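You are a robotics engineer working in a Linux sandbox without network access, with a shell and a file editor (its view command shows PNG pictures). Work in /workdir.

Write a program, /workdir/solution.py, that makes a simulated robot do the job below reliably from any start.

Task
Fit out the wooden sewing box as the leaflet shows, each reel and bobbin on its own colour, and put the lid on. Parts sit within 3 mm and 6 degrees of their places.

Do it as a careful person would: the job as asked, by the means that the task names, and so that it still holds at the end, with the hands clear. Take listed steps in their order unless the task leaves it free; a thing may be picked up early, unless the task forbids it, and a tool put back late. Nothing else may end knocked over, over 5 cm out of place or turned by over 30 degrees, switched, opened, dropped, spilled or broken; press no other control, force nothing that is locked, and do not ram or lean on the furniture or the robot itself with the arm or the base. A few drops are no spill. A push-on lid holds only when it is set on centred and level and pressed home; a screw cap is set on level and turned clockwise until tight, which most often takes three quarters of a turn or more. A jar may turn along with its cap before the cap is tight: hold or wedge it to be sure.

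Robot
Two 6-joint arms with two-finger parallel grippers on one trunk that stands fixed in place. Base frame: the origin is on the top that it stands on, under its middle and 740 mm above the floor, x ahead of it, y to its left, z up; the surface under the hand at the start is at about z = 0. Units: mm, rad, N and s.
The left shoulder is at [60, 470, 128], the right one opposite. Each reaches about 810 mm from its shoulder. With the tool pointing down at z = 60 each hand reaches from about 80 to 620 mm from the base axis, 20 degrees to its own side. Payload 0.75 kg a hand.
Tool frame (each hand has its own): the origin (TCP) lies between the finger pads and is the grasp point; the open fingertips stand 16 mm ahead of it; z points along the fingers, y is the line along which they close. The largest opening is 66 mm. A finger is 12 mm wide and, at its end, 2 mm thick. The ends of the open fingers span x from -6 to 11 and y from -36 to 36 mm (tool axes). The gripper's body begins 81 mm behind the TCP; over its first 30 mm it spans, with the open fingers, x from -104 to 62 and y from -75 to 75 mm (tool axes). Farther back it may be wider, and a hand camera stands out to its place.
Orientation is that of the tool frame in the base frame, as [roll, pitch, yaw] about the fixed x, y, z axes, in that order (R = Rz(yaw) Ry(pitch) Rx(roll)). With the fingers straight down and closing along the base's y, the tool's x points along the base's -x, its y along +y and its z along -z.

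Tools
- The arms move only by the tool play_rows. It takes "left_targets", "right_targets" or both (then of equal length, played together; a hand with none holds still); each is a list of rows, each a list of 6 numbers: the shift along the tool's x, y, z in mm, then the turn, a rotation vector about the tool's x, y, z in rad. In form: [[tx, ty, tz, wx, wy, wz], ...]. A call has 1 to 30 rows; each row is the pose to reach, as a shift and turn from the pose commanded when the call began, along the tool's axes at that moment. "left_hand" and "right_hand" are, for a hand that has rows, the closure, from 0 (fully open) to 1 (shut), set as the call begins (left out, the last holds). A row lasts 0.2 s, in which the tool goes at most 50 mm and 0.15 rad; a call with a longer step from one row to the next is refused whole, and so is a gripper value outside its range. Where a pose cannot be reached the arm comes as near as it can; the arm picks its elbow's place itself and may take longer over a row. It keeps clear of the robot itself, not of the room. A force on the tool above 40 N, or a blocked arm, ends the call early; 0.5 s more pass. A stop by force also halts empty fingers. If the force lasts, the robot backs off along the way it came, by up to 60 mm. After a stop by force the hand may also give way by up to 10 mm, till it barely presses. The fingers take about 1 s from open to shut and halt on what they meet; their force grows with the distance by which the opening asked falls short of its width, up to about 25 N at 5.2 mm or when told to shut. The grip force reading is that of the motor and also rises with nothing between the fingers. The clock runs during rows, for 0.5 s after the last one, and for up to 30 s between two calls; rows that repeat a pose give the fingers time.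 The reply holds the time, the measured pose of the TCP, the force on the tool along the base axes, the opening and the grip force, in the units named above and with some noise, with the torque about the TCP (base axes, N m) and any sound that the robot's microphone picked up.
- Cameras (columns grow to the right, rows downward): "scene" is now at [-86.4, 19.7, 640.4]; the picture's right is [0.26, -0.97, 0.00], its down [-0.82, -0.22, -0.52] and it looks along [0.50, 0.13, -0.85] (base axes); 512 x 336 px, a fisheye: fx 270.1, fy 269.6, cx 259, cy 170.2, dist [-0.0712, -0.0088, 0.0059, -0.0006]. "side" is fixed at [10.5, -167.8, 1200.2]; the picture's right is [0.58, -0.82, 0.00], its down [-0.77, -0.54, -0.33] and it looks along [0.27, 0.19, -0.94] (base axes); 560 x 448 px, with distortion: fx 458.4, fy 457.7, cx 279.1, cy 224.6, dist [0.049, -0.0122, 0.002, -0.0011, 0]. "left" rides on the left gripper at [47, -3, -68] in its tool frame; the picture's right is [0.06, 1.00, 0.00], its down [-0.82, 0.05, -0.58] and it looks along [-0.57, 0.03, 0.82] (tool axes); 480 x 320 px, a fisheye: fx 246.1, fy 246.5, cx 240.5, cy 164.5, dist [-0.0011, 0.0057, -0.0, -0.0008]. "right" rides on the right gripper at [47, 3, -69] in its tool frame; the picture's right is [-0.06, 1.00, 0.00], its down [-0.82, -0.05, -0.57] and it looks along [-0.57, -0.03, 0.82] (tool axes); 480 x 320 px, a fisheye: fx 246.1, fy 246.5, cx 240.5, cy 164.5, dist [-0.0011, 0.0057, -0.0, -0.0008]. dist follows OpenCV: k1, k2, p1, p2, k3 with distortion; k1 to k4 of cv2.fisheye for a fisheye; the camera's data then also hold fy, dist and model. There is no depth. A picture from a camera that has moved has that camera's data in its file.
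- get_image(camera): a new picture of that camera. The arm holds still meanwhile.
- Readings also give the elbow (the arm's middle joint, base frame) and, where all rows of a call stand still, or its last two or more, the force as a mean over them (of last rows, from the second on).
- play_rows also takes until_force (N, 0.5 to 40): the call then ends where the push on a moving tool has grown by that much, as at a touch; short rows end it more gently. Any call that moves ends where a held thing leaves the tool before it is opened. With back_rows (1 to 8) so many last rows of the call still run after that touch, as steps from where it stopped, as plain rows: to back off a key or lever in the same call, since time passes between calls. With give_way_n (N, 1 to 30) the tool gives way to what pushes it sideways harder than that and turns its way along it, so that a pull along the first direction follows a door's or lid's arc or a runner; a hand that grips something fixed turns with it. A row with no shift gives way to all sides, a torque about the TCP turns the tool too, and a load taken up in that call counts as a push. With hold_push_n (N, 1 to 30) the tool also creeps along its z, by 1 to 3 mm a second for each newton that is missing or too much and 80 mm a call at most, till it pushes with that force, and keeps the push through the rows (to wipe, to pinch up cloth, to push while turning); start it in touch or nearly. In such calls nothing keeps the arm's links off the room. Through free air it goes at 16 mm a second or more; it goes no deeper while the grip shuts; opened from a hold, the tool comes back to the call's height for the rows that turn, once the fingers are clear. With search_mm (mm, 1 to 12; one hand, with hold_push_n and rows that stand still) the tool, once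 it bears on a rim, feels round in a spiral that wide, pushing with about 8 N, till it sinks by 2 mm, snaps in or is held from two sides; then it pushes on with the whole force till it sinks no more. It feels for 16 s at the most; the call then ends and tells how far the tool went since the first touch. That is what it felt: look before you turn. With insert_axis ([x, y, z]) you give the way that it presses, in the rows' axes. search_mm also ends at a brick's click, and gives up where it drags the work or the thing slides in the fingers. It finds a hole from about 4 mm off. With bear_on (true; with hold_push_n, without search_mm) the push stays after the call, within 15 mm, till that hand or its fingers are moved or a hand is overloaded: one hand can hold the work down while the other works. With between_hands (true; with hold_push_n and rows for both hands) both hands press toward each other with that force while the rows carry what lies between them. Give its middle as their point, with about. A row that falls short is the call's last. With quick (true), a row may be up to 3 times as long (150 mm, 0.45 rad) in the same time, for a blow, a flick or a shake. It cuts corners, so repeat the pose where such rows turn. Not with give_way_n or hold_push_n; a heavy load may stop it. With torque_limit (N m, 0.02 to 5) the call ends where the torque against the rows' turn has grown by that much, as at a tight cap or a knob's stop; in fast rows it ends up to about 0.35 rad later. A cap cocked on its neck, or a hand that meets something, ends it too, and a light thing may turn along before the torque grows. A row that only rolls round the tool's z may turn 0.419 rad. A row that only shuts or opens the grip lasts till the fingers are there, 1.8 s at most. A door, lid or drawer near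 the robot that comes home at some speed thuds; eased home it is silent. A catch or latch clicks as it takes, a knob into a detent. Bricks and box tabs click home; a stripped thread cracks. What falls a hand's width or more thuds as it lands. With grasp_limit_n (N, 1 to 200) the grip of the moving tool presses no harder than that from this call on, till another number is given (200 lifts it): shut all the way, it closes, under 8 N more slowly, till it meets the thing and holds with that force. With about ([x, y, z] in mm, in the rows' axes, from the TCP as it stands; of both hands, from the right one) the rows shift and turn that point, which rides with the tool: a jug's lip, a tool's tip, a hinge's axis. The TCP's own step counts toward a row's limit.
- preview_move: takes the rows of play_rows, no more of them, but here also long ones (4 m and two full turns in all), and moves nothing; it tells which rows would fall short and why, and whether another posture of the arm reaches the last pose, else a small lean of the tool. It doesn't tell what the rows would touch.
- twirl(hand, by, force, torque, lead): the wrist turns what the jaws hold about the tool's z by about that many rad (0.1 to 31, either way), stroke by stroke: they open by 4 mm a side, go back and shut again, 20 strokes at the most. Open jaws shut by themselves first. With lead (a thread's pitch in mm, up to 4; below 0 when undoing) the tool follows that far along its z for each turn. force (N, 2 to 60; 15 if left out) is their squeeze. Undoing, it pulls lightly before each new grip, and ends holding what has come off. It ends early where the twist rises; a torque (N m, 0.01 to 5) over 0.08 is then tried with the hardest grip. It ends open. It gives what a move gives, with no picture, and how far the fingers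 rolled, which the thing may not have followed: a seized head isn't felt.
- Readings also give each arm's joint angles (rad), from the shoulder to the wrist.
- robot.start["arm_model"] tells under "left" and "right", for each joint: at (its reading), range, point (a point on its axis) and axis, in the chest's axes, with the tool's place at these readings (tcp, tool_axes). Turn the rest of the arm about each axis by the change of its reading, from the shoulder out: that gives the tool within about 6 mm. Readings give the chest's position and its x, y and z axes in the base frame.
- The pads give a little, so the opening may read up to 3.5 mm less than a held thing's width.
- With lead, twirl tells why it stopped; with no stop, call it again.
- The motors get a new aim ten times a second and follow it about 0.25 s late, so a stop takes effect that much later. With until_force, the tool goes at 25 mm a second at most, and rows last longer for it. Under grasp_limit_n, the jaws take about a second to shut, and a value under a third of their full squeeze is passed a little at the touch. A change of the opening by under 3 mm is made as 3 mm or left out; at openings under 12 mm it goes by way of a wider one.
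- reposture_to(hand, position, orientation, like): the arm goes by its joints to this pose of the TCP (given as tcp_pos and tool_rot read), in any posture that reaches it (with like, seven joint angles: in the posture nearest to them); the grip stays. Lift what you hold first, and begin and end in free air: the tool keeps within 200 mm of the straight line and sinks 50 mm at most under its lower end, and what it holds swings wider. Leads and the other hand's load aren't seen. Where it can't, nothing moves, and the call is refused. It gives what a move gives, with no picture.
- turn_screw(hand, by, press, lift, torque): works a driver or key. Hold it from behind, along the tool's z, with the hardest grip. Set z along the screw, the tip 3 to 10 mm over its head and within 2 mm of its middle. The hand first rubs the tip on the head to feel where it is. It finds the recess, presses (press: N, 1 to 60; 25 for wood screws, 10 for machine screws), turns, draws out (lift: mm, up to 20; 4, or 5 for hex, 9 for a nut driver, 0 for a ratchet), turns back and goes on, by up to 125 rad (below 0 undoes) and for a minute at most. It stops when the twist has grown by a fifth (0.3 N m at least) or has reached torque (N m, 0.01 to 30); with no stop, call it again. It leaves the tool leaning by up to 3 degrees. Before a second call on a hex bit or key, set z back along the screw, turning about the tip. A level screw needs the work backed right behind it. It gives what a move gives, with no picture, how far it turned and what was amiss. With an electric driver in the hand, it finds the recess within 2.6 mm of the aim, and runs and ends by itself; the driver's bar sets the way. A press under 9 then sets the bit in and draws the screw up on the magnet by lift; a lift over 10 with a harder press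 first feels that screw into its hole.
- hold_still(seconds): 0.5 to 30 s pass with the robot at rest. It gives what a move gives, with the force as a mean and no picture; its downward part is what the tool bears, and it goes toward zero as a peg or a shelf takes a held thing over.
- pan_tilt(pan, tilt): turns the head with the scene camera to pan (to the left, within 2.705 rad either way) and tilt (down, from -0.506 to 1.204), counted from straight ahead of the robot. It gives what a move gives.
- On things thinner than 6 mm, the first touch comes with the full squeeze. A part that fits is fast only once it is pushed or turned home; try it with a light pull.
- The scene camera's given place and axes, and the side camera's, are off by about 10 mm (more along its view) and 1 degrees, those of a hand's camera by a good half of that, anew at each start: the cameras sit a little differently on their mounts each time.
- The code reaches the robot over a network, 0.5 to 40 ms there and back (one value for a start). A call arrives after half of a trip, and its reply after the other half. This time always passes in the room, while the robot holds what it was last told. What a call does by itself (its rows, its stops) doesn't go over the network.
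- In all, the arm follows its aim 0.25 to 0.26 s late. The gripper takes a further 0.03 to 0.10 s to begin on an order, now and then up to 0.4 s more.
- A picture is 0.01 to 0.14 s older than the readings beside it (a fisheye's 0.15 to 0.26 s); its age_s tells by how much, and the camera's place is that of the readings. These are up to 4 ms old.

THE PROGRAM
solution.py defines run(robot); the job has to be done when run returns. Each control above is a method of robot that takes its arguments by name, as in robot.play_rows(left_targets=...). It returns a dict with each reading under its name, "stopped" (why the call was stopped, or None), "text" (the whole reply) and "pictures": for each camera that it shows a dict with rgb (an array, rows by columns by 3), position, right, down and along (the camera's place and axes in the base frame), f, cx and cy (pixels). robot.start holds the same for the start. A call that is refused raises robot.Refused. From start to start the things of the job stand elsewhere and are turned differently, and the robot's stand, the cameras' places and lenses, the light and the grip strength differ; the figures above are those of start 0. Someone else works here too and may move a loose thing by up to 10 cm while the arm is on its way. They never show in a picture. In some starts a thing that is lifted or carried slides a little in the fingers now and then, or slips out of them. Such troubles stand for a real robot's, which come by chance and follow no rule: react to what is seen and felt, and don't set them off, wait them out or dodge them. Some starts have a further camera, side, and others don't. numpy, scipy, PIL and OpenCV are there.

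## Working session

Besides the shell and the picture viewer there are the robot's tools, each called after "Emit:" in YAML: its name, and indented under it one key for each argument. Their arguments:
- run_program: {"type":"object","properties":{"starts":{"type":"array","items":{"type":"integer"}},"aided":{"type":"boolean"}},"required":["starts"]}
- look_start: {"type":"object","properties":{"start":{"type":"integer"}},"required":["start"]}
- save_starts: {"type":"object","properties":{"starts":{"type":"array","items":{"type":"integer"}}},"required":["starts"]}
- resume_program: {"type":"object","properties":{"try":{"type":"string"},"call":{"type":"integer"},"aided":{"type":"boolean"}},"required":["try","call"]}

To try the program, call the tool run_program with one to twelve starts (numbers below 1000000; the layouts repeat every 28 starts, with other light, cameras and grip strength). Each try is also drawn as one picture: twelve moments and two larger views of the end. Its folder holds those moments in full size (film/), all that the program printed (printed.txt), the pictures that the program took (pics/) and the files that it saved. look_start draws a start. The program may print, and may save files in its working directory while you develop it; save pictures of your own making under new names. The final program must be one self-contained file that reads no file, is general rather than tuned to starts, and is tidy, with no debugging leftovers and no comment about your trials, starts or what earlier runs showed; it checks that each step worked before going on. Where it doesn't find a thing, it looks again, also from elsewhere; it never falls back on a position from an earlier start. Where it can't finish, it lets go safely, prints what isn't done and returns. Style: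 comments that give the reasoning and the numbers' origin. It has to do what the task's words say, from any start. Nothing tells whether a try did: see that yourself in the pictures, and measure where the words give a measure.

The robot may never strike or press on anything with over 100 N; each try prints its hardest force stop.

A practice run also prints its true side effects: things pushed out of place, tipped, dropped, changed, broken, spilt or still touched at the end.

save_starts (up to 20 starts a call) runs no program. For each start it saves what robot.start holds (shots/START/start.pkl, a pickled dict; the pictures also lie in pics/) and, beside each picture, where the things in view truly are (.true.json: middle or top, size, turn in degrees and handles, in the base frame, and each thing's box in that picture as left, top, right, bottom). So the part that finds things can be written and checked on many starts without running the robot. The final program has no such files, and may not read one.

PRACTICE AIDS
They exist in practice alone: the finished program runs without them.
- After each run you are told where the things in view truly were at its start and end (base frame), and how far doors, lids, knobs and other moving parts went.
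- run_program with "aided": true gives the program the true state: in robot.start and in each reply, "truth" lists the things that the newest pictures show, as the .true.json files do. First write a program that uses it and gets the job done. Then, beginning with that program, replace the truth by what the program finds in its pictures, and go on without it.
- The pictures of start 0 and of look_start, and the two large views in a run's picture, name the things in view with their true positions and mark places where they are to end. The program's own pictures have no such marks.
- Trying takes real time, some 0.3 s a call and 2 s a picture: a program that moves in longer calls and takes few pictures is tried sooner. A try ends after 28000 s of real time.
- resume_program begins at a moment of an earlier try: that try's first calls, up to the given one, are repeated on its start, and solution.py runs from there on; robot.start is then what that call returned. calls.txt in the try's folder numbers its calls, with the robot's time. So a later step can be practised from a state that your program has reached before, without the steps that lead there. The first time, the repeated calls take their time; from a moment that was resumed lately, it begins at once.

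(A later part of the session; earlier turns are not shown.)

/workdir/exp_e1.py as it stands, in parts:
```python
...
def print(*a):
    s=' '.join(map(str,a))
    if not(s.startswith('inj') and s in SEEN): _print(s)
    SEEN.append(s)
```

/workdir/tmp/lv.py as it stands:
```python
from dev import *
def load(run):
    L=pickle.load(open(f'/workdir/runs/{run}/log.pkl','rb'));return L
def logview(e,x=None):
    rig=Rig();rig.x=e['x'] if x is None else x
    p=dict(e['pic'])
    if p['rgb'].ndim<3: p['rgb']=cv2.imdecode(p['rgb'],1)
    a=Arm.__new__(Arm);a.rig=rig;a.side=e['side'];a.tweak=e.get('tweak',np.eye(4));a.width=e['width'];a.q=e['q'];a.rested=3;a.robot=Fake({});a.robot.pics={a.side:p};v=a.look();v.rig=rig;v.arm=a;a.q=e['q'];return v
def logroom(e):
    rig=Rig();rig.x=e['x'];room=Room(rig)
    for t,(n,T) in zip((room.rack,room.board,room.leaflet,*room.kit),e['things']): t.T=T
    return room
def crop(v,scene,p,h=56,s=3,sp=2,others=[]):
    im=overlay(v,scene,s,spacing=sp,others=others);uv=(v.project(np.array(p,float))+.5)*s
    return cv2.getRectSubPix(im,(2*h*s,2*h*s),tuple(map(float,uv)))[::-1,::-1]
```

```bash
cd /workdir && python - <<'EOF'
import itertools
for s,(a,b) in ((173,(600,1060)),(174,(800,1200))):
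    L=[l.split() for l in open(f'runs/044_start{s}/calls.txt')]
    print('==',s)
    out=[]
    for k,g in itertools.groupby([l for l in L if a<float(l[1])<b],key=lambda l:l[3]):
        g=list(g); out.append(f"{g[0][0]}@{float(g[0][1]):.0f}:{k[:7]}x{len(g)}")
    print(' '.join(out))
EOF
cat src/f_arm.py | sed -n 1,282p
```

```text
== 173
503@604:previewx4 507@646:play_rox5 512@657:get_imax1 513@661:play_rox2 515@666:get_imax1 516@672:play_rox2 518@676:get_imax1 519@680:previewx2 521@685:play_rox2 523@687:previewx1 524@687:get_imax1 525@688:play_rox3 528@694:get_imax1 529@699:play_rox2 531@703:get_imax1 532@709:play_rox2 534@713:get_imax1 535@725:previewx8 543@789:play_rox5 548@800:get_imax1 549@804:play_rox2 551@808:get_imax1 552@814:play_rox2 554@819:get_imax1 555@832:previewx8 563@897:play_rox5 568@908:get_imax1 569@912:play_rox2 571@916:get_imax1 572@922:play_rox2 574@926:get_imax1 575@930:previewx2 577@935:play_rox2 579@937:previewx1 580@937:get_imax1 581@939:play_rox2 583@940:get_imax1 584@941:play_rox7 591@947:get_imax1 592@952:play_rox1 593@952:get_imax1 594@953:previewx1 595@954:play_rox12 607@965:get_imax1 608@968:play_rox1 609@968:get_imax1 610@973:play_rox1 611@973:get_imax1 612@977:play_rox1 613@977:get_imax1 614@978:previewx2 616@980:play_rox1 617@980:previewx1 618@980:get_imax1 619@982:play_rox2 621@983:get_imax1 622@984:play_rox7 629@990:get_imax1 630@994:play_rox1 631@994:get_imax1 632@995:play_rox2 634@997:get_imax1 635@998:play_rox23 658@1016:get_imax1 659@1017:previewx2 661@1021:play_rox1 662@1021:previewx1 663@1021:get_imax1 664@1022:play_rox2 666@1024:get_imax1 667@1024:play_rox8 675@1032:get_imax1 676@1034:play_rox1 677@1034:get_imax1 678@1036:play_rox2 680@1037:get_imax1 681@1038:play_rox25 706@1057:get_imax1 707@1058:previewx2
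== 174
832@805:play_rox3 835@811:previewx5 840@820:play_rox6 846@832:get_imax1 847@838:play_rox1 848@841:previewx10 858@854:play_rox1 859@854:previewx5 864@864:play_rox3 867@870:previewx3 870@876:play_rox6 876@889:get_imax1 877@894:play_rox1 878@897:previewx10 888@910:play_rox1 889@910:previewx5 894@920:play_rox3 897@926:previewx3 900@932:play_rox6 906@945:get_imax1 907@950:play_rox1 908@952:previewx10 918@966:play_rox1 919@966:previewx1 920@966:get_imax1 921@968:play_rox2 923@969:get_imax1 924@970:play_rox9 933@978:get_imax1 934@980:play_rox1 935@980:get_imax1 936@980:previewx1 937@982:play_rox12 949@992:get_imax1 950@993:previewx2 952@996:play_rox1 953@996:previewx1 954@996:get_imax1 955@997:play_rox2 957@999:get_imax1 958@1000:play_rox8 966@1007:get_imax1 967@1012:play_rox2 969@1013:get_imax1 970@1018:play_rox2 972@1020:pan_tilx1 973@1020:hold_stx1 974@1020:get_imax1 975@1025:play_rox1 976@1025:get_imax1 977@1030:play_rox1 978@1030:get_imax1 979@1034:play_rox1 980@1034:get_imax1 981@1038:play_rox3 984@1043:get_imax1 985@1045:play_rox2 987@1047:get_imax1 988@1048:play_rox15 1003@1060:get_imax1 1004@1060:play_rox5 1009@1071:get_imax1 1010@1076:play_rox1 1011@1077:previewx4 1015@1082:play_rox2 1017@1083:previewx1 1018@1083:get_imax1 1019@1085:play_rox2 1021@1086:get_imax1 1022@1087:play_rox9 1031@1094:get_imax1 1032@1098:play_rox1 1033@1098:get_imax1 1034@1100:play_rox2 1036@1101:get_imax1 1037@1102:play_rox23 1060@1120:get_imax1 1061@1125:play_rox2 1063@1127:get_imax1 1064@1131:play_rox1 1065@1132:get_imax1 1066@1134:play_rox1 1067@1134:get_imax1 1068@1136:previewx2 1070@1138:play_rox1 1071@1138:previewx1 1072@1138:get_imax1 1073@1139:play_rox2 1075@1140:get_imax1 1076@1141:play_rox9 1085@1149:get_imax1 1086@1149:play_rox3 1089@1155:get_imax1 1090@1156:play_rox2 1092@1157:get_imax1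 1093@1158:play_rox22 1115@1174:get_imax1 1116@1184:previewx2 1118@1188:play_rox1 1119@1188:previewx1 1120@1189:get_imax1 1121@1190:play_rox2 1123@1191:get_imax1 1124@1192:play_rox7 1131@1199:get_imax1
# ----------------------------------------------------------------------------------------------
# Calibration: where the hands truly are
# ----------------------------------------------------------------------------------------------
class Rig:
    """A Kalman filter over what the readings don't tell, fed by pictures of the fingers and the box.

    For each arm: six joint offsets, the error of the camera's mount, a shift of the base; then the
    box's x, y and heading. The first spreads are those that the task gives for these errors."""
    FIRST = {"left": 0, "right": 15}

    def __init__(self):
        arm = [0.015] * 3 + [0.035] * 3 + [4.0] * 3 + [0.008] * 3 + [1.5] * 3
        self.x, self.P = np.zeros(33), np.diag(np.square(arm + arm + [1.0, 1.0, 1.0]))

    def share_of(self, side, x=None):
        return (self.x if x is None else x)[self.FIRST[side]:][:15]

    def tool(self, side, q, x=None):
        x = self.share_of(side, x)
        return shifted(chain(side, q + x[:6])[0], x[12:])

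    def joints(self, side, T):
        """The readings at which the tool is truly at T (one pose or many)."""
        x, T = self.share_of(side), T.copy()
        T[..., :3, 3] -= x[12:]
        return joints_for(side, T) - x[:6]

    def mount(self, side, x=None):
        x = self.share_of(side, x)
        return CAMERA[side] @ pose(x[6:9], rot(x[9:12]))

    def camera(self, side, q, x=None):
        return self.tool(side, q, x) @ self.mount(side, x)

    def box(self, x=None):
        x = self.x if x is None else x
        return flat_pose(x[30], x[31], 0, x[32])

    def put_box(self, T, spread):
        self.x[30:], self.P[30:], self.P[:, 30:] = (*T[:2, 3], heading(T)), 0, 0
        self.loosen_box(spread)

    def loosen_box(self, spread):
        """The box may have slid by this many mm, at its middle or at its ends."""
        self.P[30:, 30:] += np.diag(np.square([spread, spread, spread / 140]))

    def slope(self, misfit, x):
        base = misfit(x)
        return base, np.stack([(misfit(x + d) - base) / 1e-5 for d in np.eye(33) * 1e-5], 1)

    def surprise(self, misfit, noise):
        r, J = self.slope(misfit, self.x)
        return r @ np.linalg.solve(J @ self.P @ J.T + noise, r)

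    def learn(self, misfit, noise):
        """Take in that misfit(x) is zero within the covariance noise."""
        x = self.x
        for _ in range(2):
            r, J = self.slope(misfit, x)
            gain = self.P @ J.T @ np.linalg.inv(J @ self.P @ J.T + noise)
            x = self.x - gain @ (r + J @ (self.x - x))
        keep = np.eye(33) - gain @ J
        self.x, self.P = x, keep @ self.P @ keep.T + gain @ noise @ gain.T


# ----------------------------------------------------------------------------------------------
# One arm
# ----------------------------------------------------------------------------------------------
FULL_OPENING = 66.0
# A finger's corners in the tool's axes, y counted outward from its pad: the blade, then the knuckle.
BLADE = np.array([(8.5, 0, 16.5), (-1.7, 0, 16.5), (8.5, 2, 16.5), (-1.7, 2, 16.5),
                  (-26, 6.8, -50), (19, 5.5, -36), (19, 25.5, -36), (-24, 28, -45)])
KNUCKLE = np.array([(x, y, z) for x, z in ((17, -31), (23, -38), (25, -48), (19, -70), (-26, -70), (-26, -50))
                    for y in (6, 30)])


class Trouble(Exception):
    """A step did not go as planned."""


# A freak picture or pose may upset the arithmetic: that is handled like any other step that fails.
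FAULTS = (Trouble, ValueError, IndexError, cv2.error)


class Arm:
    def __init__(self, robot, rig, side):
        self.robot, self.rig, self.side = robot, rig, side
        self.tweak, self.mate, self.plan = np.eye(4), None, None
        # What the hand holds, and that thing's pose in the tool's axes: now, and as first measured.
        self.held, self.hold, self.first_hold = None, np.eye(4), np.eye(4)
        self.read(robot.start)
        self.aim = self.q.copy()
        self.way, self.rested, self.synced = np.zeros(6), 3, False

    def read(self, reply):
        """The joints' own readings come in steps of 1.5 mrad; the tool's pose tells their angles more finely."""
        side = self.side
        coarse = np.array(reply[side + "_joint angles"])[JOINTS] * SENSE[side]
        R = Rotation.from_euler("xyz", reply[side + "_tool_rot"]).as_matrix()
        fine = joints_for(side, pose(reply[side + "_tcp_pos"], R))
        self.q = fine if norm(fine - coarse) < 0.03 else coarse
        self.width, self.force = reply[side + "_grip_width"], np.array(reply[side + "_force"])

    @property
    def tool(self):
        return self.tweak @ self.rig.tool(self.side, self.q)

    def joints(self, T):
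        return self.rig.joints(self.side, inv(self.tweak) @ T)

    def lag(self, q, way):
        """How far the joints stay off their aim after moving forward (way 1) or back (way -1)."""
        # In mrad, from the readings. The shoulder's sag and friction grow as the elbow swings out.
        out = ELBOW_OUT * np.cos(q[1]) + UPPER_ARM * np.sin(q[1])
        middle = np.array([0.5, 14 + 0.05 * out, 6.5, 0, 0.5, 0.5])
        half = np.array([2.4, 15.5 + 0.019 * out, 7.3, 2.6, 4.2, 2.6])
        return (middle - half * way) / 1000

    def sync(self):
        """Give the arm an aim outright: rows count from the last aim, which a stop leaves unknown.

        If the robot refuses, where the arm stands is taken for its aim till after the next move."""
        self.aim = self.q - self.lag(self.q, 0)
        T = chain(self.side, self.aim)[0]
        try:
            self.read(self.robot.reposture_to(
                hand=self.side, position=T[:3, 3].tolist(),
                orientation=Rotation.from_matrix(T[:3, :3]).as_euler("xyz").tolist(),
                like=np.insert(self.aim * SENSE[self.side], 2, 0).tolist()))
            self.synced = True
        except self.robot.Refused:
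            self.synced = False

    def play(self, aims, **options):
        """Aim the joints at each of these angles in turn, a row each."""
        # Twenty rows of 0.14 rad keep a call's turn under the half turn that a rotation vector can tell.
        for i in range(0, len(aims), 20):
            part, back = aims[i:i + 20], inv(chain(self.side, self.aim)[0])
            rows = [gap(back @ chain(self.side, q)[0], np.eye(4)).tolist() for q in part]
            try:
                reply = self.robot.play_rows(**{self.side + "_targets": rows}, **options)
            except self.robot.Refused as refusal:
                raise Trouble(str(refusal))
            self.read(reply)
            self.mate.read(reply)
            # A picture is up to 0.26 s old and the arm 0.25 s late: three still rows make up for that.
            same = [np.array_equal(q, part[-1]) for q in [self.aim, *part]]
            self.aim, self.rested = part[-1], sum(same) - 1 + (self.rested if all(same) else 0)
            if reply["stopped"] or "out of reach" in reply["text"]:
                self.sync()
                self.mate.sync()
                raise Trouble(reply["stopped"] or "the arm was held back")
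        if not self.synced:
            self.sync()

    def follow(self, path, speed, rest=0, bias=0.0, **options):
        """Go through closely spaced joint angles, at most speed mm a row, leading each joint by its lag."""
        path = np.array(path)
        if not np.isfinite(path).all():
            raise Trouble("the pose is out of reach")
        poses = [chain(self.side, q)[0] for q in path]
        steps = np.array([gap(b, a) for a, b in zip(poses, poses[1:])])
        cost = np.r_[0, np.cumsum(np.maximum(norm(steps[:, :3], axis=1) / speed, norm(steps[:, 3:], axis=1) / 0.12))]
        at = np.linspace(0, cost[-1], int(cost[-1]) + 2)
        path = np.stack([np.interp(at, cost, path[:, j]) for j in range(6)], 1)
        aims = [self.aim]
        for before, q in zip(path, path[1:]):
            moves = np.abs(q - before) > 3e-4
            self.way = np.where(moves, np.sign(q - before), self.way)
            aim = q - self.lag(q, self.way) - bias
            d = gap(chain(self.side, aim)[0], chain(self.side, aims[-1])[0])
            n = int(max(norm(d[:3]) / 46, norm(d[3:]) / 0.14)) + 1
            aims += list(np.linspace(aims[-1], aim, n + 1)[1:])
        self.play(aims[1:] + aims[-1:] * rest, **options)

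    def line(self, T, speed=30, rest=0, **options):
        """Go straight to T. What the joints now lag by more than expected, they are taken to keep."""
        here = self.tool
        d = gap(T, here)
        n = int(max(norm(d[:3]) / 10, norm(d[3:]) / 0.05)) + 2
        path = self.joints(np.array([step(here, d * k) for k in np.linspace(0, 1, n)]))
        bias = np.clip(self.q - self.aim - self.lag(self.q, self.way), -0.004, 0.004)
        self.follow(path, speed, rest, bias / 2, **options)

    def come_down(self, T, way=UP):
        """Go to T by way of 7 mm above it: that takes up the joints' friction as creeping down will need it."""
        self.line(shifted(T, 7 * way), 20)
        self.line(T, 8, 3)

    def creep(self, frame, goal, stride=1.0, sway=0.0):
        """Lower a frame that rides with the tool onto goal, steering by the readings after each stride.

        With sway it circles that many mm off its line, to find an opening that it bears on.
        Returns False if it is held up: by 6 mm, which comes to a push of some 10 N, or by 11 mm
        if the force shows no touch, for then it may be the shoulder's friction that holds it."""
        top, touch = (self.tool @ frame)[2, 3] - goal[2, 3], self.force[2] + 3
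        wanted, count = raised(goal, top), int(max(top, 0) / stride) + 1
        for k in range(1, count + 1):
            here, before = self.tool @ frame, wanted
            miss = gap(before, here)
            if miss[2] < (-6 if self.force[2] > touch else -11):
                return False
            wanted = shifted(goal, (sway * np.cos(0.9 * k), sway * np.sin(0.9 * k), top * (1 - k / count)))
            # Each new aim comes with a random error of 0.4 mm, so only part of a miss is made up for.
            d = self.joints(wanted @ inv(frame)) - self.joints(before @ inv(frame)) + np.linalg.solve(
                jacobian(self.side, self.q, here[:3, 3]), miss * (0.4, 0.4, 0.2, 0.2, 0.2, 0.4))
            if not np.isfinite(d).all():
                raise Trouble("the pose is out of reach")
            # A joint that turns back has to take up its friction first; those that bear weight keep going one way.
            way = np.where(np.abs(d) > 3e-4, np.sign(d), self.way)
            d += (0.45, 0, 0, 0.45, 0, 0.45) * (self.lag(self.q, self.way) - self.lag(self.q, way))
            self.way = way
            self.play([self.aim + np.clip(d, -0.04, 0.04)])
        return True

    def reaches(self, T, straight=True):
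        """Whether the robot lets the tool go straight to T, or get there at all: it keeps the arm off its own parts."""
        row = gap(inv(chain(self.side, self.aim)[0]) @ chain(self.side, self.joints(T))[0], np.eye(4))
        if not np.isfinite(row).all():
            return False
        text = self.robot.preview_move(**{self.side + "_targets": [row.tolist()]})["text"]
        return ("short by" if straight else "no clear posture") not in text

    def opened(self, width):
        """The argument that sets the fingers' opening in a move."""
        return {self.side + "_hand": float(np.clip(1 - width / FULL_OPENING, 0, 1))}

    def grip(self, width):
        self.play([self.aim], **self.opened(width))

    def holds(self):
        """Whether the opening suits the planned grasp: it reads up to 3.5 mm less than what is held."""
        return max(self.plan.span - 5, 1.2) < self.width < self.plan.span + 2

    def fingers(self, points):
        """Points given for one finger, on both, in the tool's axes."""
        return [(points + (0, self.width / 2, 0)) * (1, k, 1) for k in (-1, 1)]

    def look(self):
        """A picture from the hand's camera, with the fingers masked out."""
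        if self.rested < 3:
            self.play([self.aim] * (3 - self.rested))
        view = View(self.robot.get_image(camera=self.side)["pictures"][self.side])
        view.q, view.T = self.q, self.tweak @ self.rig.camera(self.side, self.q)
        hidden = np.zeros((view.h, view.w), np.uint8)
        for corners in self.fingers(BLADE) + self.fingers(KNUCKLE):
            P = (corners[:, None, None] + np.linspace(0, 1, 5)[:, None] * (corners - corners[:, None])[:, :, None])
            uv = view.pixels(apply(inv(self.rig.mount(self.side)), P.reshape(-1, 3)))
            cv2.fillConvexPoly(hidden, cv2.convexHull(np.round(uv).astype(np.int32)), 1)
        view.free = view.lens & (cv2.dilate(hidden, np.ones((3, 3))) == 0)
        return view

    def learn_mount(self, view):
        """Find the camera's place on the hand from the two long edges of each finger. Returns whether they show."""
        P, D, change = [], [], []
        for a, b, inward in (((-1.9, 0.05, 16), (-12.85, 3.1, -14), -1), ((8.4, 2.1, 16), (14.3, 15.5, -14), 1)):
            ends = self.fingers(np.array([a, b], float))
            for k, (a, b) in zip((-1, 1), ends):
                P.append(a + np.outer(np.linspace(0.05, 0.9, 25), b - a))
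                D.append(np.tile(unit(b - a), (25, 1)))
                change.append(np.tile(k * inward * (tone(TABLE) - tone(BLACK)), (25, 1)))
        own = copy.copy(view)
        own.T, own.free = self.rig.mount(self.side), view.lens
        edges = Edges(own, np.vstack(P), np.vstack(D), np.vstack(change))

        def contrast(fit):
            """The faint edge between two faces of a finger suits as well, but its outline is twice as strong."""
            uv, _, across = edges.where(fit.T)
            across = tone(view.sample(uv + 2.5 * across)) - tone(view.sample(uv - 2.5 * across))
            return np.maximum((across * edges.change)[:, 0].reshape(4, -1).mean(1), 0).prod()

        # Along its view the camera may sit 15 mm off.
        begins = [edges.slid(pose(own.T[:3, 2] * depth), 27) for depth in range(-16, 17, 4)]
        fits = [Fit(lambda T: [edges], np.eye(4), information(5, 0.008), (10, 6, 4, 2), T) for T in begins]
        fit = max(fits, key=contrast)
        if fit.share > 0.8:
            seen = inv(own.T) @ fit.T
            self.rig.learn(lambda x: gap(self.rig.mount(self.side, x) @ seen, np.eye(4)),
                           np.linalg.inv(fit.info + information(50, 0.1)) + np.linalg.inv(information(0.3, 0.001)))
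        return fit.share > 0.8
```

```bash
cd /workdir && ls -t tmp/*.py | head -60; cat build; cat py; ls shots | head -50 | tr '\n' ' '; ls runs | awk -F_start '{print $1, $2, $2%28}' | awk '$3==5||$3==6'
```

```text
tmp/tile_end.py
tmp/end044.py
tmp/e5.py
tmp/e4.py
tmp/u5.py
tmp/t10.py
tmp/chk.py
tmp/u4.py
tmp/e3.py
tmp/e2.py
tmp/lint.py
tmp/u3.py
tmp/e1.py
tmp/u2.py
tmp/u1.py
tmp/t30.py
tmp/t29.py
tmp/t26.py
tmp/t28.py
tmp/t27.py
tmp/t25.py
tmp/t24.py
tmp/t23.py
tmp/t22.py
tmp/t21.py
tmp/t20.py
tmp/t17.py
tmp/t18.py
tmp/t19.py
tmp/t16.py
tmp/t15.py
tmp/t14.py
tmp/t11.py
tmp/t13.py
tmp/t12.py
tmp/t8.py
tmp/t9.py
tmp/t7.py
tmp/lv.py
tmp/e51.py
tmp/t6.py
tmp/t1.py
tmp/t5.py
tmp/t4.py
tmp/t3.py
tmp/t2.py
tmp/ml.py
tmp/e50.py
tmp/colchk.py
tmp/f7.py
tmp/f6.py
tmp/f5.py
tmp/f4.py
tmp/f3.py
tmp/f2.py
tmp/f1.py
tmp/sl.py
tmp/s2.py
tmp/s3.py
tmp/sc.py
#!/bin/bash
cd /workdir; cat devhead.py src/[a-y]_*.py $1 devtail.py > solution.py; python -c "import ast;ast.parse(open('solution.py').read())"; python -m pyflakes solution.py 2>/dev/null | grep -v "imported but\|redefinition"
#!/bin/bash
cd /workdir; PYTHONPATH=$PYTHONPATH:/workdir OMP_NUM_THREADS=1 OPENBLAS_NUM_THREADS=1 exec python "$@"
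0 1 10 11 12 13 14 15 16 17 18 19 2 20 21 22 23 24 25 26 27 3 4 5 6 7 8 9 018 5 5
018 6 6
026 5 5
027 34 6
029 61 5
029 62 6
030 33 5
030 5 5
030 61 5
032 5 5
032 6 6
033 5 5
033 6 6
037 117 5
037 118 6
038 117 5
038 118 6
044 173 5
044 174 6
```

```bash
cd /workdir && cat src/h_room.py src/d_chain.py; sed -n 1,253p src/j_worker.py
```

```text
# ----------------------------------------------------------------------------------------------
# What stands in the room, and how near to it a pose takes the arm
# ----------------------------------------------------------------------------------------------
def hand_balls(opening):
    """Balls (x, y, z, radius) that cover the hand; those of the body hold 10 mm to spare."""
    balls = []
    for h in (0, 4, 9, 14, 20, 27, 34, 42, 50, 62, 75):
        k = min(h, 50)
        for x in np.linspace(-1.7 - 0.365 * k, 8.5 + 0.2 * k + 0.3 * (h - k), 3 + k // 12):
            for y in (0.1 * k, 2 + 0.45 * k):
                balls += [(x, sign * (opening / 2 + y), 16.5 - h, 0) for sign in (-1, 1)]
    balls += [(x, y, -98, 27) for x in (-12, 12) for y in (-58, -29, 0, 29, 58)]
    balls += [(46, 0, -82, 30), (-76, -12, -122, 42), (-76, 12, -122, 42), (-35, 0, -130, 45), (0, 0, -145, 50)]
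    return np.array(balls, float)


def link_balls(side, T, q):
    """Balls that cover the wrist, the forearm and the upper arm for each pose T with joints q.

    The upper arm is a crook, whose corner stands out behind the robot when the arm folds."""
    c, s, cos, sin = np.cos(q[:, 0]), np.sin(q[:, 0]), np.cos(q[:, 1]), np.sin(q[:, 1])
    corner, across = SHOULDER[side] + UPPER_ARM * np.c_[sin * c, sin * s, cos], 30 * np.c_[-s, c, 0 * c]
    elbow, wrist = corner + ELBOW_OUT * np.c_[cos * c, cos * s, -sin], T[:, :3, 3] - HAND * T[:, :3, 2]
    centres = [wrist + k * (elbow - wrist) for k in (0, 0.25, 0.5, 0.75, 1)] + [(corner + SHOULDER[side]) / 2]
    return np.stack(centres + [corner + across, corner - across], 1), np.array([50.0] * 6 + [32] * 2)


def arm_figure(side, T, q, opening):
    """An arm with its tool at T as a shape, for the other arm to see and to keep clear of."""
    s, sizes = Shape(), [((-30, 30), (-76, 76), (-118, -80)), ((20, 64), (-20, 20), (-110, -62)),
                         ((-105, 45), (-35, 35), (-165, -92)), ((-35, 35), (-35, 35), (-235, -160))]
    for low, high in ((0, 10), (10, 22), (22, 36), (36, 50), (50, 90)):
        h = min(high, 55)
        sizes += [((-2 - 0.365 * h, 9 + 0.2 * h), sorted((k * opening / 2, k * (opening / 2 + 2 + 0.45 * h))),
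                   (17 - high, 17 - low)) for k in (-1, 1)]
    for size in sizes:
        s.block(*size, BLACK, 1, False).solid(*size)
    for x, y, z in apply(inv(T), link_balls(side, T[None], q[None])[0][0]):
        s.post(x, y, (z - 40, z + 40), 40)
    return s, T


def outline_balls(part):
    """Points round the underside and the top of a part."""
    if part.round:
        a = np.arange(8) * np.pi / 4
        ring = part.width / 2 * np.c_[np.cos(a), np.sin(a)]
    else:
        x, y = part.solids[0][3:5]
        ring = np.array([(i, j) for i in np.linspace(-x, x, 13) for j in np.linspace(-y, y, 2 + int(y / 15))])
    return np.array([(*p, z, 0) for p in ring for z in (0, 2 * part.solids[0][5])])


def clearances(shape, T, P, radii):
    """For each set of balls in P (sets x balls x 3), its distance from each solid of a shape, up to 30 mm."""
    S, Q = np.array(shape.solids), apply(inv(T), np.nan_to_num(P))
    half = S[:, 3:6] + S[:, 6:] * (1, 1, 0)
    reach = radii[:, None] + 30
    sets, balls = np.nonzero(((Q > (S[:, :3] - half).min(0) - reach) & (Q < (S[:, :3] + half).max(0) + reach)).all(2))
    result = np.full((len(P), len(S)), 30.0)
    if len(sets):
        x, y, z = (np.abs(Q[sets, balls, k:k + 1] - S[:, k]).astype(np.float32) - S[:, k + 3].astype(np.float32)
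                   for k in range(3))
        level = np.hypot(np.maximum(x, 0), np.maximum(y, 0)) + np.minimum(np.maximum(x, y), 0) - np.float32(S[:, 6])
        d = np.hypot(np.maximum(level, 0), np.maximum(z, 0)) + np.minimum(np.maximum(level, z), 0)
        which, first = np.unique(sets, return_index=True)
        result[which] = np.minimum(np.minimum.reduceat(d - radii[balls, None], first), 30)
    return result


class Room:
    def __init__(self, rig):
        self.rig, self.kit = rig, kit()
        self.box, self.rack = Thing("box", BOX), Thing("rack", RACK)
        self.board, self.leaflet = Thing("board", BOARD), Thing("leaflet", LEAFLET)
        self.walls, self.refused = {}, []
        # By how many mm the fingers open wider than a part, and a plan may cut into the hand's spare room.
        self.gap, self.daring = 15, 0
        # The table, and the mast of the robot's head, which leans back from its foot.
        self.ground = Shape().solid((-900, 900), (-900, 900), (-100, 0))
        self.ground.post(10, 0, (0, 130), 52).post(-20, 0, (0, 700), 45)
        self.feet = Shape().turned(10, 0, [(52, 0), (52, 30), (30, 30), (30, 300), (0, 300)], BLACK, 1)
        for x, y, _ in SHOULDER.values():
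            self.feet.post(x, y, (0, 8), 102).post(x, y, (0, 75), 67).post(x, y, (0, 190), 62)
            self.feet.turned(x, y, [(102, 0), (102, 8), (67, 8), (62, 190), (0, 190)], BLACK, 1)

    def things(self, but=()):
        """All things whose places are known; what sits in the box goes with it."""
        self.box.T = self.rig.box()
        for thing in self.kit:
            if thing.seated:
                thing.T = self.box.T @ thing.seat
        return [t for t in (self.box, self.rack, self.board, self.leaflet, *self.walls.values(), *self.kit)
                if t.T is not None and t not in but]

    def scene(self, but=()):
        return [(t.shape, t.T) for t in self.things(but)]

    def distances(self, P, radii, but=(), more=()):
        scene = [(self.ground, np.eye(4)), *self.scene(but), *more]
        return np.hstack([clearances(shape, T, P, radii) for shape, T in scene])

    def hand_distances(self, side, T, q, balls, but=(), more=()):
        """The distance from every solid for each pose T of a hand covered by these balls."""
        P, (links, radii) = placed(T, balls[:, :3]), link_balls(side, T, q)
        return np.c_[self.distances(np.concatenate([P, links], 1), np.r_[balls[:, 3], radii], but, more),
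                     clearances(self.feet, np.eye(4), P, balls[:, 3])]


# ----------------------------------------------------------------------------------------------
# The arms' geometry (from robot.start["arm_model"] and the task's figures)
# ----------------------------------------------------------------------------------------------
SHOULDER = {"left": np.array([60.0, 470.0, 128.0]), "right": np.array([60.0, -470.0, 128.0])}
ELBOW_OUT, UPPER_ARM, FOREARM, HAND = 59.5, 300.0, 300.0, 199.8
# Of the seven readings the third is idle, and the left arm counts its turns about z the other way.
JOINTS = [0, 1, 3, 4, 5, 6]
SENSE = {"left": np.array([-1, 1, 1, -1, 1, -1]), "right": np.ones(6)}
# The joints' ranges, less a margin for the lead that the aim needs. Past 1.34 rad toward the
# middle the robot holds its waist back for its own safety; the elbow and the wrist stay bent.
RANGE = {"left": np.array([[-1.32, -1.73, 0.36, -2.97, 0.2, -2.97], [1.2, 1.14, 3.0, 2.97, 2.14, 2.97]]),
         "right": np.array([[-1.2, -1.73, 0.36, -2.97, 0.2, -2.97], [1.32, 1.14, 3.0, 2.97, 2.14, 2.97]])}
CAMERA = {"left": pose((47, -3, -68.85), rot((-0.4903, -0.4616, 1.4586))),
          "right": pose((47, 2.9, -68.5), rot((-0.4689, -0.4979, 1.5734)))}


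def chain(side, q):
    """The tool's pose, and a point on each joint's axis with that axis."""
    R, p, points, axes = np.eye(3), SHOULDER[side], [], []
    links = ((0, 0, 0), (ELBOW_OUT, 0, UPPER_ARM), (0, 0, FOREARM), (0, 0, 0), (0, 0, 0), (0, 0, HAND))
    for angle, k, link in zip(q, (2, 1, 1, 2, 1, 2), links):
        points.append(p)
        axes.append(R[:, k])
        R = R @ rot(np.eye(3)[k] * angle)
        p = p + R @ link
    return pose(p, R), np.array(points), np.array(axes)


def jacobian(side, q, point):
    """How a point that rides with the tool shifts, and the tool turns, with each joint."""
    _, points, axes = chain(side, q)
    return np.c_[np.cross(axes, point - points), axes].T


def joints_for(side, T):
    """The elbow-up joint angles for one or many tool poses; NaN where the wrist is out of reach."""
    wrist = T[..., :3, 3] - HAND * T[..., :3, 2] - SHOULDER[side]
    out, high, upper = np.hypot(wrist[..., 0], wrist[..., 1]), wrist[..., 2], np.hypot(ELBOW_OUT, UPPER_ARM)
    cos = (out ** 2 + high ** 2 - upper ** 2 - FOREARM ** 2) / (2 * upper * FOREARM)
    bend, crook = np.arccos(np.where(np.abs(cos) < 1, cos, np.nan)), np.arctan2(ELBOW_OUT, UPPER_ARM)
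    waist = np.arctan2(wrist[..., 1], wrist[..., 0])
    shoulder = np.arctan2(out, high) - np.arctan2(FOREARM * np.sin(bend), upper + FOREARM * np.cos(bend)) - crook
    c, s = np.cos(waist)[..., None], np.sin(waist)[..., None]
    x, y, z = c * T[..., 0, :3] + s * T[..., 1, :3], c * T[..., 1, :3] - s * T[..., 0, :3], T[..., 2, :3]
    c, s = np.cos(shoulder + bend + crook)[..., None], np.sin(shoulder + bend + crook)[..., None]
    x, z = c * x - s * z, s * x + c * z
    return np.stack([waist, shoulder, bend + crook, np.arctan2(y[..., 2], x[..., 2]),
                     np.arccos(np.clip(z[..., 2], -1, 1)), np.arctan2(z[..., 1], -z[..., 0])], -1)


def slack(side, q):
    """How far the joints are from the nearest end of a range; below zero where they are past it."""
    return np.nan_to_num(np.minimum(q - RANGE[side][0], RANGE[side][1] - q).min(-1), nan=-1.0)


def pointing(yaw=0.0, tilt=0.0):
    """The tool's axes: the hand camera looks toward yaw, and the fingers swing that way by tilt."""
    return rot((0, 0, yaw)) @ rot((0, np.pi - tilt, 0))


# ----------------------------------------------------------------------------------------------
# Moving the hands about and measuring with their cameras
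# ----------------------------------------------------------------------------------------------
PARK = {"left": pose((320, 420, 240), pointing()), "right": pose((320, -420, 240), pointing())}


def camera_pose(target, azimuth, slant, distance):
    """The tool's pose for a look at target: toward azimuth, slant off the vertical, from that far.

    The camera looks 35 degrees off the fingers; the target comes 12 degrees off its axis, clear of them."""
    R = pointing(azimuth, slant - 23 * DEG)
    ray = np.array([np.cos(azimuth) * np.sin(slant), np.sin(azimuth) * np.sin(slant), -np.cos(slant)])
    return pose(target - ray * distance - R @ (47, 0, -68.5), R)


def bearing(side, point):
    return np.arctan2(point[1] - SHOULDER[side][1], point[0] - SHOULDER[side][0])


def spacing_for(shape):
    return 1.3 if shape.round else 2.5


def in_axes(R, info):
    """An information matrix for a thing's own axes R, along the room's axes."""
    R = np.kron(np.eye(2), R[:3, :3])
    return R @ info @ R.T


def between_pads(hold):
    """A divider's pose in the tool's axes, put square to the flat pads and midway between them."""
    x, y = unit(hold[:3, 0] * (1, 0, 1)), np.array([0, np.sign(hold[1, 1]), 0])
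    return pose(hold[:3, 3] * (1, 0, 1), np.stack([x, y, np.cross(x, y)], 1))


class Worker:
    def __init__(self, robot):
        self.robot, self.rig = robot, Rig()
        self.room = Room(self.rig)
        self.arms = {side: Arm(robot, self.rig, side) for side in SHOULDER}
        self.arms["left"].mate, self.arms["right"].mate = self.arms["right"], self.arms["left"]

    def figure(self, arm):
        return arm_figure(arm.side, arm.tool, arm.q, arm.width)

    def clearance(self, arm, T, q):
        """The least distance of the arm and its load from anything, for each pose T with joints q."""
        balls = hand_balls(arm.width)
        if arm.held:
            load = outline_balls(arm.held.shape)
            balls = np.vstack([balls, np.c_[apply(arm.hold, load[:, :3]), load[:, 3]]])
        # The other arm gets 17 mm more: its errors add to this one's, and its figure is rough.
        shape, place = self.figure(arm.mate)
        shape.solids = np.array(shape.solids) + (0, 0, 0, 0, 0, 17, 17)
        return self.room.hand_distances(arm.side, T, q, balls, [arm.held], [(shape, place)]).min(1)

    def arch(self, arm, start, end, margin, count):
        """A way between two sets of joint angles, arched as high as it takes to keep a margin; or None."""
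        s = np.linspace(0, 1, 41)[:, None]
        low, high = np.minimum(RANGE[arm.side][0], start), np.maximum(RANGE[arm.side][1], start)
        # By how much the shoulder and the elbow are lifted on the way, the slightest first.
        arches = [(0, 0), (0, 0.12), (0.12, 0.12), (0, 0.35), (0.06, 0),
                  (0.25, -0.15), (0.25, 0.3), (0.5, -0.35), (0.55, 0)]
        for steep, (shoulder, elbow) in itertools.product((1.5, 6), arches[:count]):
            arch = np.minimum(1, steep * np.sin(np.pi * s)) * (0, -shoulder, -elbow, 0, shoulder + elbow, 0)
            path = np.clip(start + s * (end - start) + arch, low, high)
            tools = np.array([self.rig.tool(arm.side, q) for q in path])
            d = self.clearance(arm, tools, path)
            gone = np.r_[0, np.cumsum(norm(np.diff(tools[:, :3, 3], axis=0), axis=1))]
            # Where the way begins or ends closer than the margin, it only has to gain room from there.
            ramp = np.minimum(d[0] + gone / 10, d[-1] + (gone[-1] - gone) / 10) - 1
            if (d > np.minimum(margin, ramp)).all() and (count == len(arches) or d[-1] > margin):
                return path
        return None

    def route(self, arm, T):
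        """The joints' way to T, or None. If need be the arm swings round in an upright posture, clear of the wall."""
        start, end = arm.q, self.rig.joints(arm.side, T)
        if not np.isfinite(end).all():
            return None
        half, inward = (start + end) / 2, -0.5 * np.sign(SHOULDER[arm.side][1])
        swings = [half[[0, 5]]], [start[[0, 5]], end[[0, 5]]], [(inward, start[5]), (inward, end[5])]
        detours = [[]] + [[np.array([waist, shoulder, elbow, 0, np.pi - shoulder - elbow, roll]) for waist, roll in by]
                          for shoulder, elbow in ((-0.05, 1.55), (0.15, 1.25), (-0.25, 1.6), (0.1, 1.75))
                          for by in swings]
        # 8 mm to spare; or else 3, or as much as the arm has now.
        for margin in (8, min(3, self.clearance(arm, arm.tool[None], start[None])[0] - 1)):
            for stops in detours:
                path = start[None]
                for stop in [*stops, end]:
                    leg = self.arch(arm, path[-1], stop, margin, 9 if stop is end else 4)
                    if leg is None:
                        break
                    path = np.vstack([path, leg[1:]])
                else:
                    return path
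        return None

    def travel(self, arm, T, rest=3, **options):
        path = self.route(arm, T)
        if path is None:
            raise Trouble("there is no clear way for the " + arm.side + " arm")
        arm.tweak = np.eye(4)
        arm.follow(path, 42, rest, **options)
        self.carry(arm)

    def carry(self, arm):
        if arm.held:
            arm.held.T = arm.tool @ arm.hold

    def rise(self, arm, rest=0):
        """Lift the hand straight up, till it and its load are over the box's rim and over the lid's knob."""
        pad, lid = apply(arm.tool, PAD), self.room.kit[-1]
        lowest, level = pad[2] - 9, CARRY_LEVEL
        if arm.held:
            lowest = min(lowest, apply(arm.tool @ arm.hold, outline_balls(arm.held.shape)[:, :3])[:, 2].min())
        elif lid in self.room.things() and norm((lid.middle - pad)[:2]) < 60:
            level = max(level, lid.T[2, 3] + LID.height + 12)
        lift = level - lowest
        while lift > 3 and slack(arm.side, arm.joints(raised(arm.tool, lift))) < -0.02:
            lift -= 3
        if lift > 3:
            arm.line(raised(arm.tool, lift), 25, rest)
        self.carry(arm)

    def park(self, arm):
        if norm(arm.tool[:3, 3] - PARK[arm.side][:3, 3]) > 40:
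            self.rise(arm)
            self.travel(arm, PARK[arm.side], 0)

    def go_and_look(self, arm, poses, slide=0):
        """A picture from the first of these tool poses that the arm can get to, or None."""
        self.rise(arm)
        poses = np.array(poses)
        q = self.rig.joints(arm.side, poses)
        ok = np.flatnonzero(slack(arm.side, q) > 0.04)
        for i in ok[self.clearance(arm, poses[ok], q[ok]) > 18][:4] if len(ok) else ():
            try:
                self.travel(arm, poses[i], **arm.opened(FULL_OPENING))
                return self.look(arm, slide)
            except Trouble:
                continue
        return None

    def look(self, arm, slide=0):
        """A picture, placed by the box if enough of that is in it."""
        view = arm.look()
        self.carry(arm)
        view.others = [self.figure(arm.mate)]
        # The lid's glass dims the box's edges, the most for the hand that holds the lid.
        least = {arm.held: 0.35, arm.mate.held: 0.48}.get(self.room.kit[-1], 0.55)
        view.box_fit = see_box(self.rig, arm, view, self.room.scene([self.room.box]) + view.others, slide, least)
        return view

    def fit(self, thing, views, guess, prior, reaches, begin=None, whole=False):
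        """Fit a thing to pictures. Seen from the side, a held one has to do without a known backdrop."""
        others, shape, spacing = self.room.scene([thing]), thing.shape, spacing_for(thing.shape)
        return Fit(lambda T: [visible_edges(v, shape, T, others + v.others, spacing, whole or v.from_the_side)
                              for v in views], guess, prior, reaches, begin)

    def swung(self, arm, view, tool, guess):
        """The guess for a held thing, after the swing and slide between the pads that suits a side view best."""
        others, pad, span = self.room.scene([arm.held]) + view.others, tool @ pose(PAD), np.linspace(-1, 1, 81)
        # A slide is sought within 16 mm of where the thing was to be grasped, so that errors can't add up.
        held_at = apply(inv(guess), pad[:3, 3])[0]
        slides = held_at - np.copysign(apply(arm.plan.leave, PAD)[0], held_at) + 16 * span
        for swings, along, up in ((24 * span, [0], 9 * span[::5]), (1.2 * span[::10], [0], 3 * span[::10]),
                                  ([0], slides, [0])):
            edges = visible_edges(view, arm.held.shape, guess, others, 3 if len(up) > 1 else 1.5, True)
            if len(along) > 1:
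                # Only the ends and the notches tell of a slide. The notches count threefold, for an end
                # may stand right before a like edge of the box.
                weights = (np.abs(edges.D[:, 0]) < 0.5) * np.where(np.abs(edges.P[:, 0]) < 50, 3, 1)
                edges = Edges(view, *(np.repeat(a, weights, 0) for a in (edges.P, edges.D, edges.change)))
            if len(edges) > 20:
                slips = np.array(list(itertools.product(swings, along, up)))
                poses = np.array([shifted(pad @ pose(R=rot((0, a * DEG, 0))) @ inv(pad) @ guess,
                                          guess[:3, :3] @ (x, 0, z)) for a, x, z in slips])
                moves = view.project(placed(poses, edges.P))
                score = edges.suits(guess, 70, moves - edges.where(guess)[0]) - np.abs(slips) @ (0.002, 0.006, 0.006)
                guess = poses[score.argmax()]
        return guess

    def slid(self, thing, view, guess, reach):
        """The guess, slid across the picture by up to reach mm to where the thing's edges suit best."""
        others = self.room.scene([thing]) + view.others
        edges = visible_edges(view, thing.shape, guess, others, spacing_for(thing.shape))
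        pixels = min(reach * view.f / norm(guess[:3, 3] - view.T[:3, 3]), 30)
        return edges.slid(guess, round(pixels)) if len(edges) > 10 else guess

    def refit(self, thing, views, spread):
        """Measure a thing at rest anew, within some spread (mm) of where it was.

        Returns whether it is there; None if the pictures don't tell."""
        tipped = 0.05 < lean(thing.T) < 1.4
        turn = (0.08, 0.08, 0.05) if tipped else (0.012, 0.012, 0.05) if lean(thing.T) < 1 else (0.04, 0.04, 0.15)
        prior = information((spread, spread, 2), turn)
        # Away from the rack's 8 mm floor, a divider may be darker than the table behind it or, over a shadow, lighter.
        whole = thing.shape.flat and abs(thing.T[2, 3] - 8) > 4
        fits = [self.fit(thing, views, thing.T, prior, (4, 3, 2), begin, whole)
                for begin in (thing.T, self.slid(thing, views[-1], thing.T, 1.5 * spread))]
        fit = max(fits, key=lambda f: f.share)
        note("refit", thing.name, fit.count, fit.share, gap(fit.T, thing.T)[:3])
        if fit.count < 15 or fit.share < 0.35:
            return False if fit.count > 40 and fit.share < 0.15 else None
        thing.T = fit.T
        return True

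    def stands(self, thing, view):
        """Whether a view shows a large thing within some 8 mm of its place on the table."""
        prior = information((4, 4, 1), (0.005, 0.005, 0.04))
        fits = [self.fit(thing, [view], thing.T, prior, (6, 4, 2), begin)
                for begin in (thing.T, self.slid(thing, view, thing.T, 8))]
        note("stands", [(fit.count, round(fit.share, 2)) for fit in fits])
        return any(fit.count < 30 or fit.share > 0.38 for fit in fits)

    def measure_load(self, arm, helper=None, fresh=False):
        """Look at what the hand holds. Returns the pictures; the helper's shows a long thing from the side."""
        thing, part, eyes = arm.held, arm.held.shape, [arm, helper] if helper else [arm]
        if not arm.holds():
            raise Trouble("the " + thing.name + " has slipped from the fingers")
        views = [self.look(eye) for eye in eyes]
        for eye, view in zip(eyes, views):
            anchor(self.rig, eye, view)
            view.from_the_side = eye is helper
        tool = views[0].T @ inv(self.rig.mount(arm.side))
        edge_on = part.flat and arm.width < 10
        guess = tool @ (between_pads(arm.first_hold) if edge_on else arm.first_hold)
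        # The pads fix the thing along their y; along x and z, and about y, it can slip.
        close = information((1.5, 0.6, 1.5), (0.02, 0.02, 0.01)) if fresh else information((0.4, 0.3, 0.4), 0.006)
        loose = in_axes(tool, information((4, 0.6, 4), (0.03, 0.12, 0.01)))
        if helper:
            guess = self.swung(arm, views[1], tool, guess)
            close = information((1.5, 0.4, 1.5), (0.006, 0.02, 0.006))
        fit = kept = self.fit(thing, views, guess, in_axes(tool, close), (4, 3, 2))
        # Chance may suit a few edges better elsewhere, so it takes a clear gain to believe in a slip.
        # A divider is seen edge on by the hand that holds it: only the helper can tell how that has slipped.
        if kept.share < 0.62 and not helper and not edge_on:
            begins = [guess, self.slid(thing, views[0], guess, 8), raised(guess, -5)]
            begins += [tool @ pose(PAD, rot((0, a, 0))) @ pose(-PAD) @ arm.first_hold
                       for a in np.outer((1, 2, 3, 4.5, 6), (-0.06, 0.06)).ravel() if kept.share < 0.5]
            moved = max((self.fit(thing, views, guess, loose, (8, 5, 3, 2), T) for T in begins), key=lambda f: f.share)
            if moved.share > max(kept.share + 0.2, 0.55):
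                fit = moved
        note("load", kept.count, kept.share, fit.share, gap(inv(tool) @ fit.T, arm.first_hold) * (1, 1, 1, 57, 57, 57), "w", arm.width)
        if fit.share > 0.25:
            arm.hold = inv(tool) @ fit.T
            if fresh or helper or fit is not kept:
                arm.first_hold = arm.hold
        self.carry(arm)
        return views
```

```bash
cd /workdir && for r in 033_start5 037_start117 038_start117; do echo "== $r"; grep -n "blue reel" runs/$r/notes.txt | grep "==\|TROUBLE\|refus" | cut -c1-200; grep -c TROUBLE runs/$r/notes.txt; done; for r in 032_start6 033_start6 037_start118 038_start118; do echo "== $r"; grep -n "tape" runs/$r/notes.txt | grep "==\|TROUBLE\|refus" | cut -c1-200;  grep -c TROUBLE runs/$r/notes.txt; done; cat devhead.py devtail.py; cat tmp/ml.py | head -40; cat tmp/u5.py | head -60
```

```text
== 033_start5
8
== 037_start117
241:106 == blue reel left table 20.45 [145.7 378.9  13.6] 1.57
257:114 == blue reel left seat 2.68 [460.2 457.2   0.3] 0.01
0
== 038_start117
235: 99 == blue reel left table 25.31 [145.5 378.6  13.5] 1.56
251:107 == blue reel left seat 2.74 [460.1 458.3   0.1] 0.01
0
== 032_start6
0
== 033_start6
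231: 78 == tape measure left seat 6.78 [186.1 531.6   0.1] 0.03
233: 78 == tape measure left seat 7.27 [186.1 531.6   0.1] 0.03
565:186 TROUBLE the tape measure is not to be found
759:251 TROUBLE the tape measure is not to be found
877:294 TROUBLE the tape measure is not to be found
1073:367 TROUBLE the tape measure is not to be found
1244:432 TROUBLE the tape measure is not to be found
1355:474 TROUBLE the tape measure is not to be found
1539:546 TROUBLE the tape measure is not to be found
1660:591 TROUBLE the tape measure is not to be found
1876:672 TROUBLE the tape measure is not to be found
17
== 037_start118
373:148 == tape measure left table 23.82 [186.6 529.6   0.9] 0.01
377:148 == tape measure left table 26.22 [186.6 529.6   0.9] 0.01
380:148 TROUBLE Trouble('no hand can get at the tape measure')
385:149 == tape measure left table 23.63 [188.1 529.7   1.1] 0.01
394:154 == tape measure left seat 15.18 [419.6 479.6   0.6] 0.01
3
== 038_start118
350:139 == tape measure left table 23.87 [190.5 529.    0.7] 0.01
360:144 == tape measure left seat 15.26 [419.8 479.8   0.5] 0.01
1
import pickle,time,sys
import numpy as np
np.set_printoptions(suppress=True,linewidth=200,precision=1)
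LOG=[];TAG=[''];NOTES=[]
def note(*a):
    s=' '.join('%.2f'%x if isinstance(x,(float,np.floating)) else str(x).replace('np.float64','') for x in a);NOTES.append('%3d '%len(LOG)+s)

_look=Arm.look
def look_logged(a):
    real=a.robot
    class F:
        def get_image(s,camera): s.o=real.get_image(camera=camera);return s.o
        def play_rows(s,**k): return real.play_rows(**k)
    f=a.robot=F()
    try: v=_look(a)
    finally: a.robot=real
    p=dict(f.o['pictures'][a.side]);p['rgb']=cv2.imencode('.jpg',p['rgb'],[1,97,cv2.IMWRITE_JPEG_SAMPLING_FACTOR,cv2.IMWRITE_JPEG_SAMPLING_FACTOR_444])[1]
    J=JOB[0]
    LOG.append(dict(side=a.side,pic=p,tag=TAG[0],q=a.q,aim=a.aim,width=a.width,x=a.rig.x.copy(),tweak=a.tweak,force=a.force,truth=f.o.get('truth'),hold=a.hold,held=a.held and a.held.name,
        things=[(t.name,t.T) for t in (J.room.rack,J.room.board,J.room.leaflet,*J.room.kit)],seated=[t.seated for t in J.room.kit],walls={k:w.T for k,w in J.room.walls.items()},other=(a.mate.q,a.mate.width)));return v
Arm.look=look_logged;JOB=[]
_hv=Finder.head_view
HEAD=[]
def hv(s):
    v=_hv(s);HEAD.append(copy.copy(v));HEAD[-1].smooth=HEAD[-1].others=None;HEAD[-1]=HEAD[-1].__dict__;return v
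Finder.head_view=hv
_init=Worker.__init__
def init_logged(s,robot): _init(s,robot);JOB.append(s)
Worker.__init__=init_logged
def from_truth(room,tr):
    by={t.name:t for t in room.kit}
    for t in tr:
        n=t['name'];c=np.array(t['centre'],float);yaw=t['yaw']*DEG
        if 'box' in n: room.rig.put_box(flat_pose(c[0],c[1],0,yaw),5);continue
        if n=='long divider':
            T=flat_pose(c[0],c[1],8,yaw);by[n].T=T;room.rack.T=T@flat_pose(0,32,-8)
            for th,y in zip(room.kit[1:3],(32,64)): th.T=T@flat_pose(0,y)
            continue
        if n=='short divider': continue
        th=by[n.replace(' cotton','').replace(' plastic','').replace('round ','').replace('silver ','')]
        R=rot((0,0,yaw+np.pi/2))@rot((0,t.get('tilt',0)*DEG,0));th.T=pose(c-R[:,2]*th.shape.height/2,R)
    a,b=by['red bobbin'].T[:3,3],by['blue bobbin'].T[:3,3];d=b-a;m=(a+b)/2
    room.board.T=flat_pose(m[0],m[1],0,np.arctan2(d[1],d[0])-np.pi/2)@flat_pose(-8,0)
_run=globals().get('run')
def run(robot):
    t0=time.process_time()
    try: (globals().get('run2') or _run)(robot)
    finally:
        pickle.dump(dict(log=LOG,head=HEAD,start=robot.start),open('log.pkl','wb'));open('notes.txt','w').write('\n'.join(NOTES)+'\n');print('cpu',round(time.process_time()-t0),'pictures',len(LOG))
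# replay measure_load with helper: entries i (holder), i+1 (helper)
exec(open('tmp/lv.py').read())
def setup(L,i):
    e,h=L[i],L[i+1]
    job=Job.__new__(Job);job.rig=Rig();job.rig.x=h['x'].copy();job.rig.P*=0.01;job.room=logroom(e);job.room.rig=job.rig
    for t,s in zip(job.room.kit,e['seated']): t.seated=s
    k=[t.name for t in job.room.kit].index(e['held'])
    if e['held']=='short divider' and e['seated'][1]: k=2
    th=job.room.kit[k];views=[]
    for a in (e,h):
        v=logview(dict(a,tweak=np.eye(4)),job.rig.x);v.arm.rig=job.rig
        v.others=[]
        if a is h: v.others=[arm_figure(e['side'],tool,e['q'],e['width'])]
        v.box_fit=see_box(job.rig,v.arm,v,job.room.scene([job.room.box])+v.others)
        if a is e: tool=v.T@inv(job.rig.mount(e['side']));th.T=tool@e['hold']
        views.append(v)
    for v in views: anchor(job.rig,v.arm,v)
    views[1].from_the_side=True
    tool=views[0].T@inv(job.rig.mount(e['side']))
    return job,th,views,tool,tool@between_pads(e['hold']) if th.shape.flat else tool@e['hold']
if __name__=='__main__':
    L=load('034_start98')['log']
    job,th,views,tool,guess=setup(L,59)
    seat=job.rig.box()@th.seat
    print('guess',(inv(seat)@guess)[:3,3])
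    g=job.swung(th,views[1],tool,guess);print('swung',(inv(seat)@g)[:3,3])
    others=job.room.scene([th])+views[1].others
    ed=visible_edges(views[1],th.shape,guess,others,1.5,True);a=np.abs(ed.D[:,0])<0.5;print(len(ed),a.sum(),ed.vague[a].sum())
    ed=Edges(views[1],ed.P[a],ed.D[a],ed.change[a])
    xs=np.arange(-6,6.1,0.75);poses=np.array([shifted(guess,guess[:3,0]*x) for x in xs])
    print(np.c_[xs,100*ed.suits(guess,70,views[1].project(placed(poses,ed.P))-ed.where(guess)[0])].T)
    print(np.unique(ed.P[:,:2].round(1),axis=0,return_counts=True))
    f=job.fit(th,views,g,in_axes(tool,information((1.5,0.4,1.5),(0.006,0.02,0.006))),(4,3,2));print('fit',(inv(seat)@f.T)[:3,3],f.share)
    v=views[1];im=big(v.rgb,4);dots(im,v.project(apply(guess,ed.P)),4)
    uv=v.project(apply(guess,(0,0,22)))*4
    save('tmp/o.png',cv2.getRectSubPix(im,(900,420),tuple(map(float,uv)))[::-1,::-1])
exec(open('tmp/lv.py').read())
import re
for d in sorted(glob.glob('runs/042_*'))+sorted(glob.glob('runs/037_*')):
    N=open(d+'/notes.txt').read().split('\n');L=None
    for l in N:
        m=re.match(r'\s*(\d+) refit (short|long) divider (\d+) (\S+)',l)
        if not m: continue
        L=L or pickle.load(open(d+'/log.pkl','rb'))['log'];i=int(m.group(1))-1;e=L[i]
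        room=logroom(e);ts=[t for t in room.kit[:3] if t.T is not None and t.T[2,3]>60]
        if not ts: continue
        t=ts[0];v=logview(e);mate='left' if e['side']=='right' else 'right';q,wd=e['other']
        v.others=[arm_figure(mate,room.rig.tool(mate,q),q,wd)]
        w=Worker.__new__(Worker);w.room=room;w.rig=room.rig;T0=t.T;out=[]
        for whole in (False,True):
            v.from_the_side=whole;t.T=T0
            prior=information((7,7,2),(0.012,0.012,0.05))
            f=max((w.fit(t,[v],T0,prior,(4,3,2),b) for b in (T0,w.slid(t,v,T0,10))),key=lambda f:f.share);out.append(f)
        tool=room.rig.tool(e['side'],e['q'])
        print(d[-3:],i,m.group(4),[(f.count,round(float(f.share),2)) for f in out],apply(inv(out[0].T),apply(out[1].T,apply(inv(out[0].T),apply(tool,PAD))*(1,0,0)+(0,0,40))).round(1)[1:]-(0,40))
```

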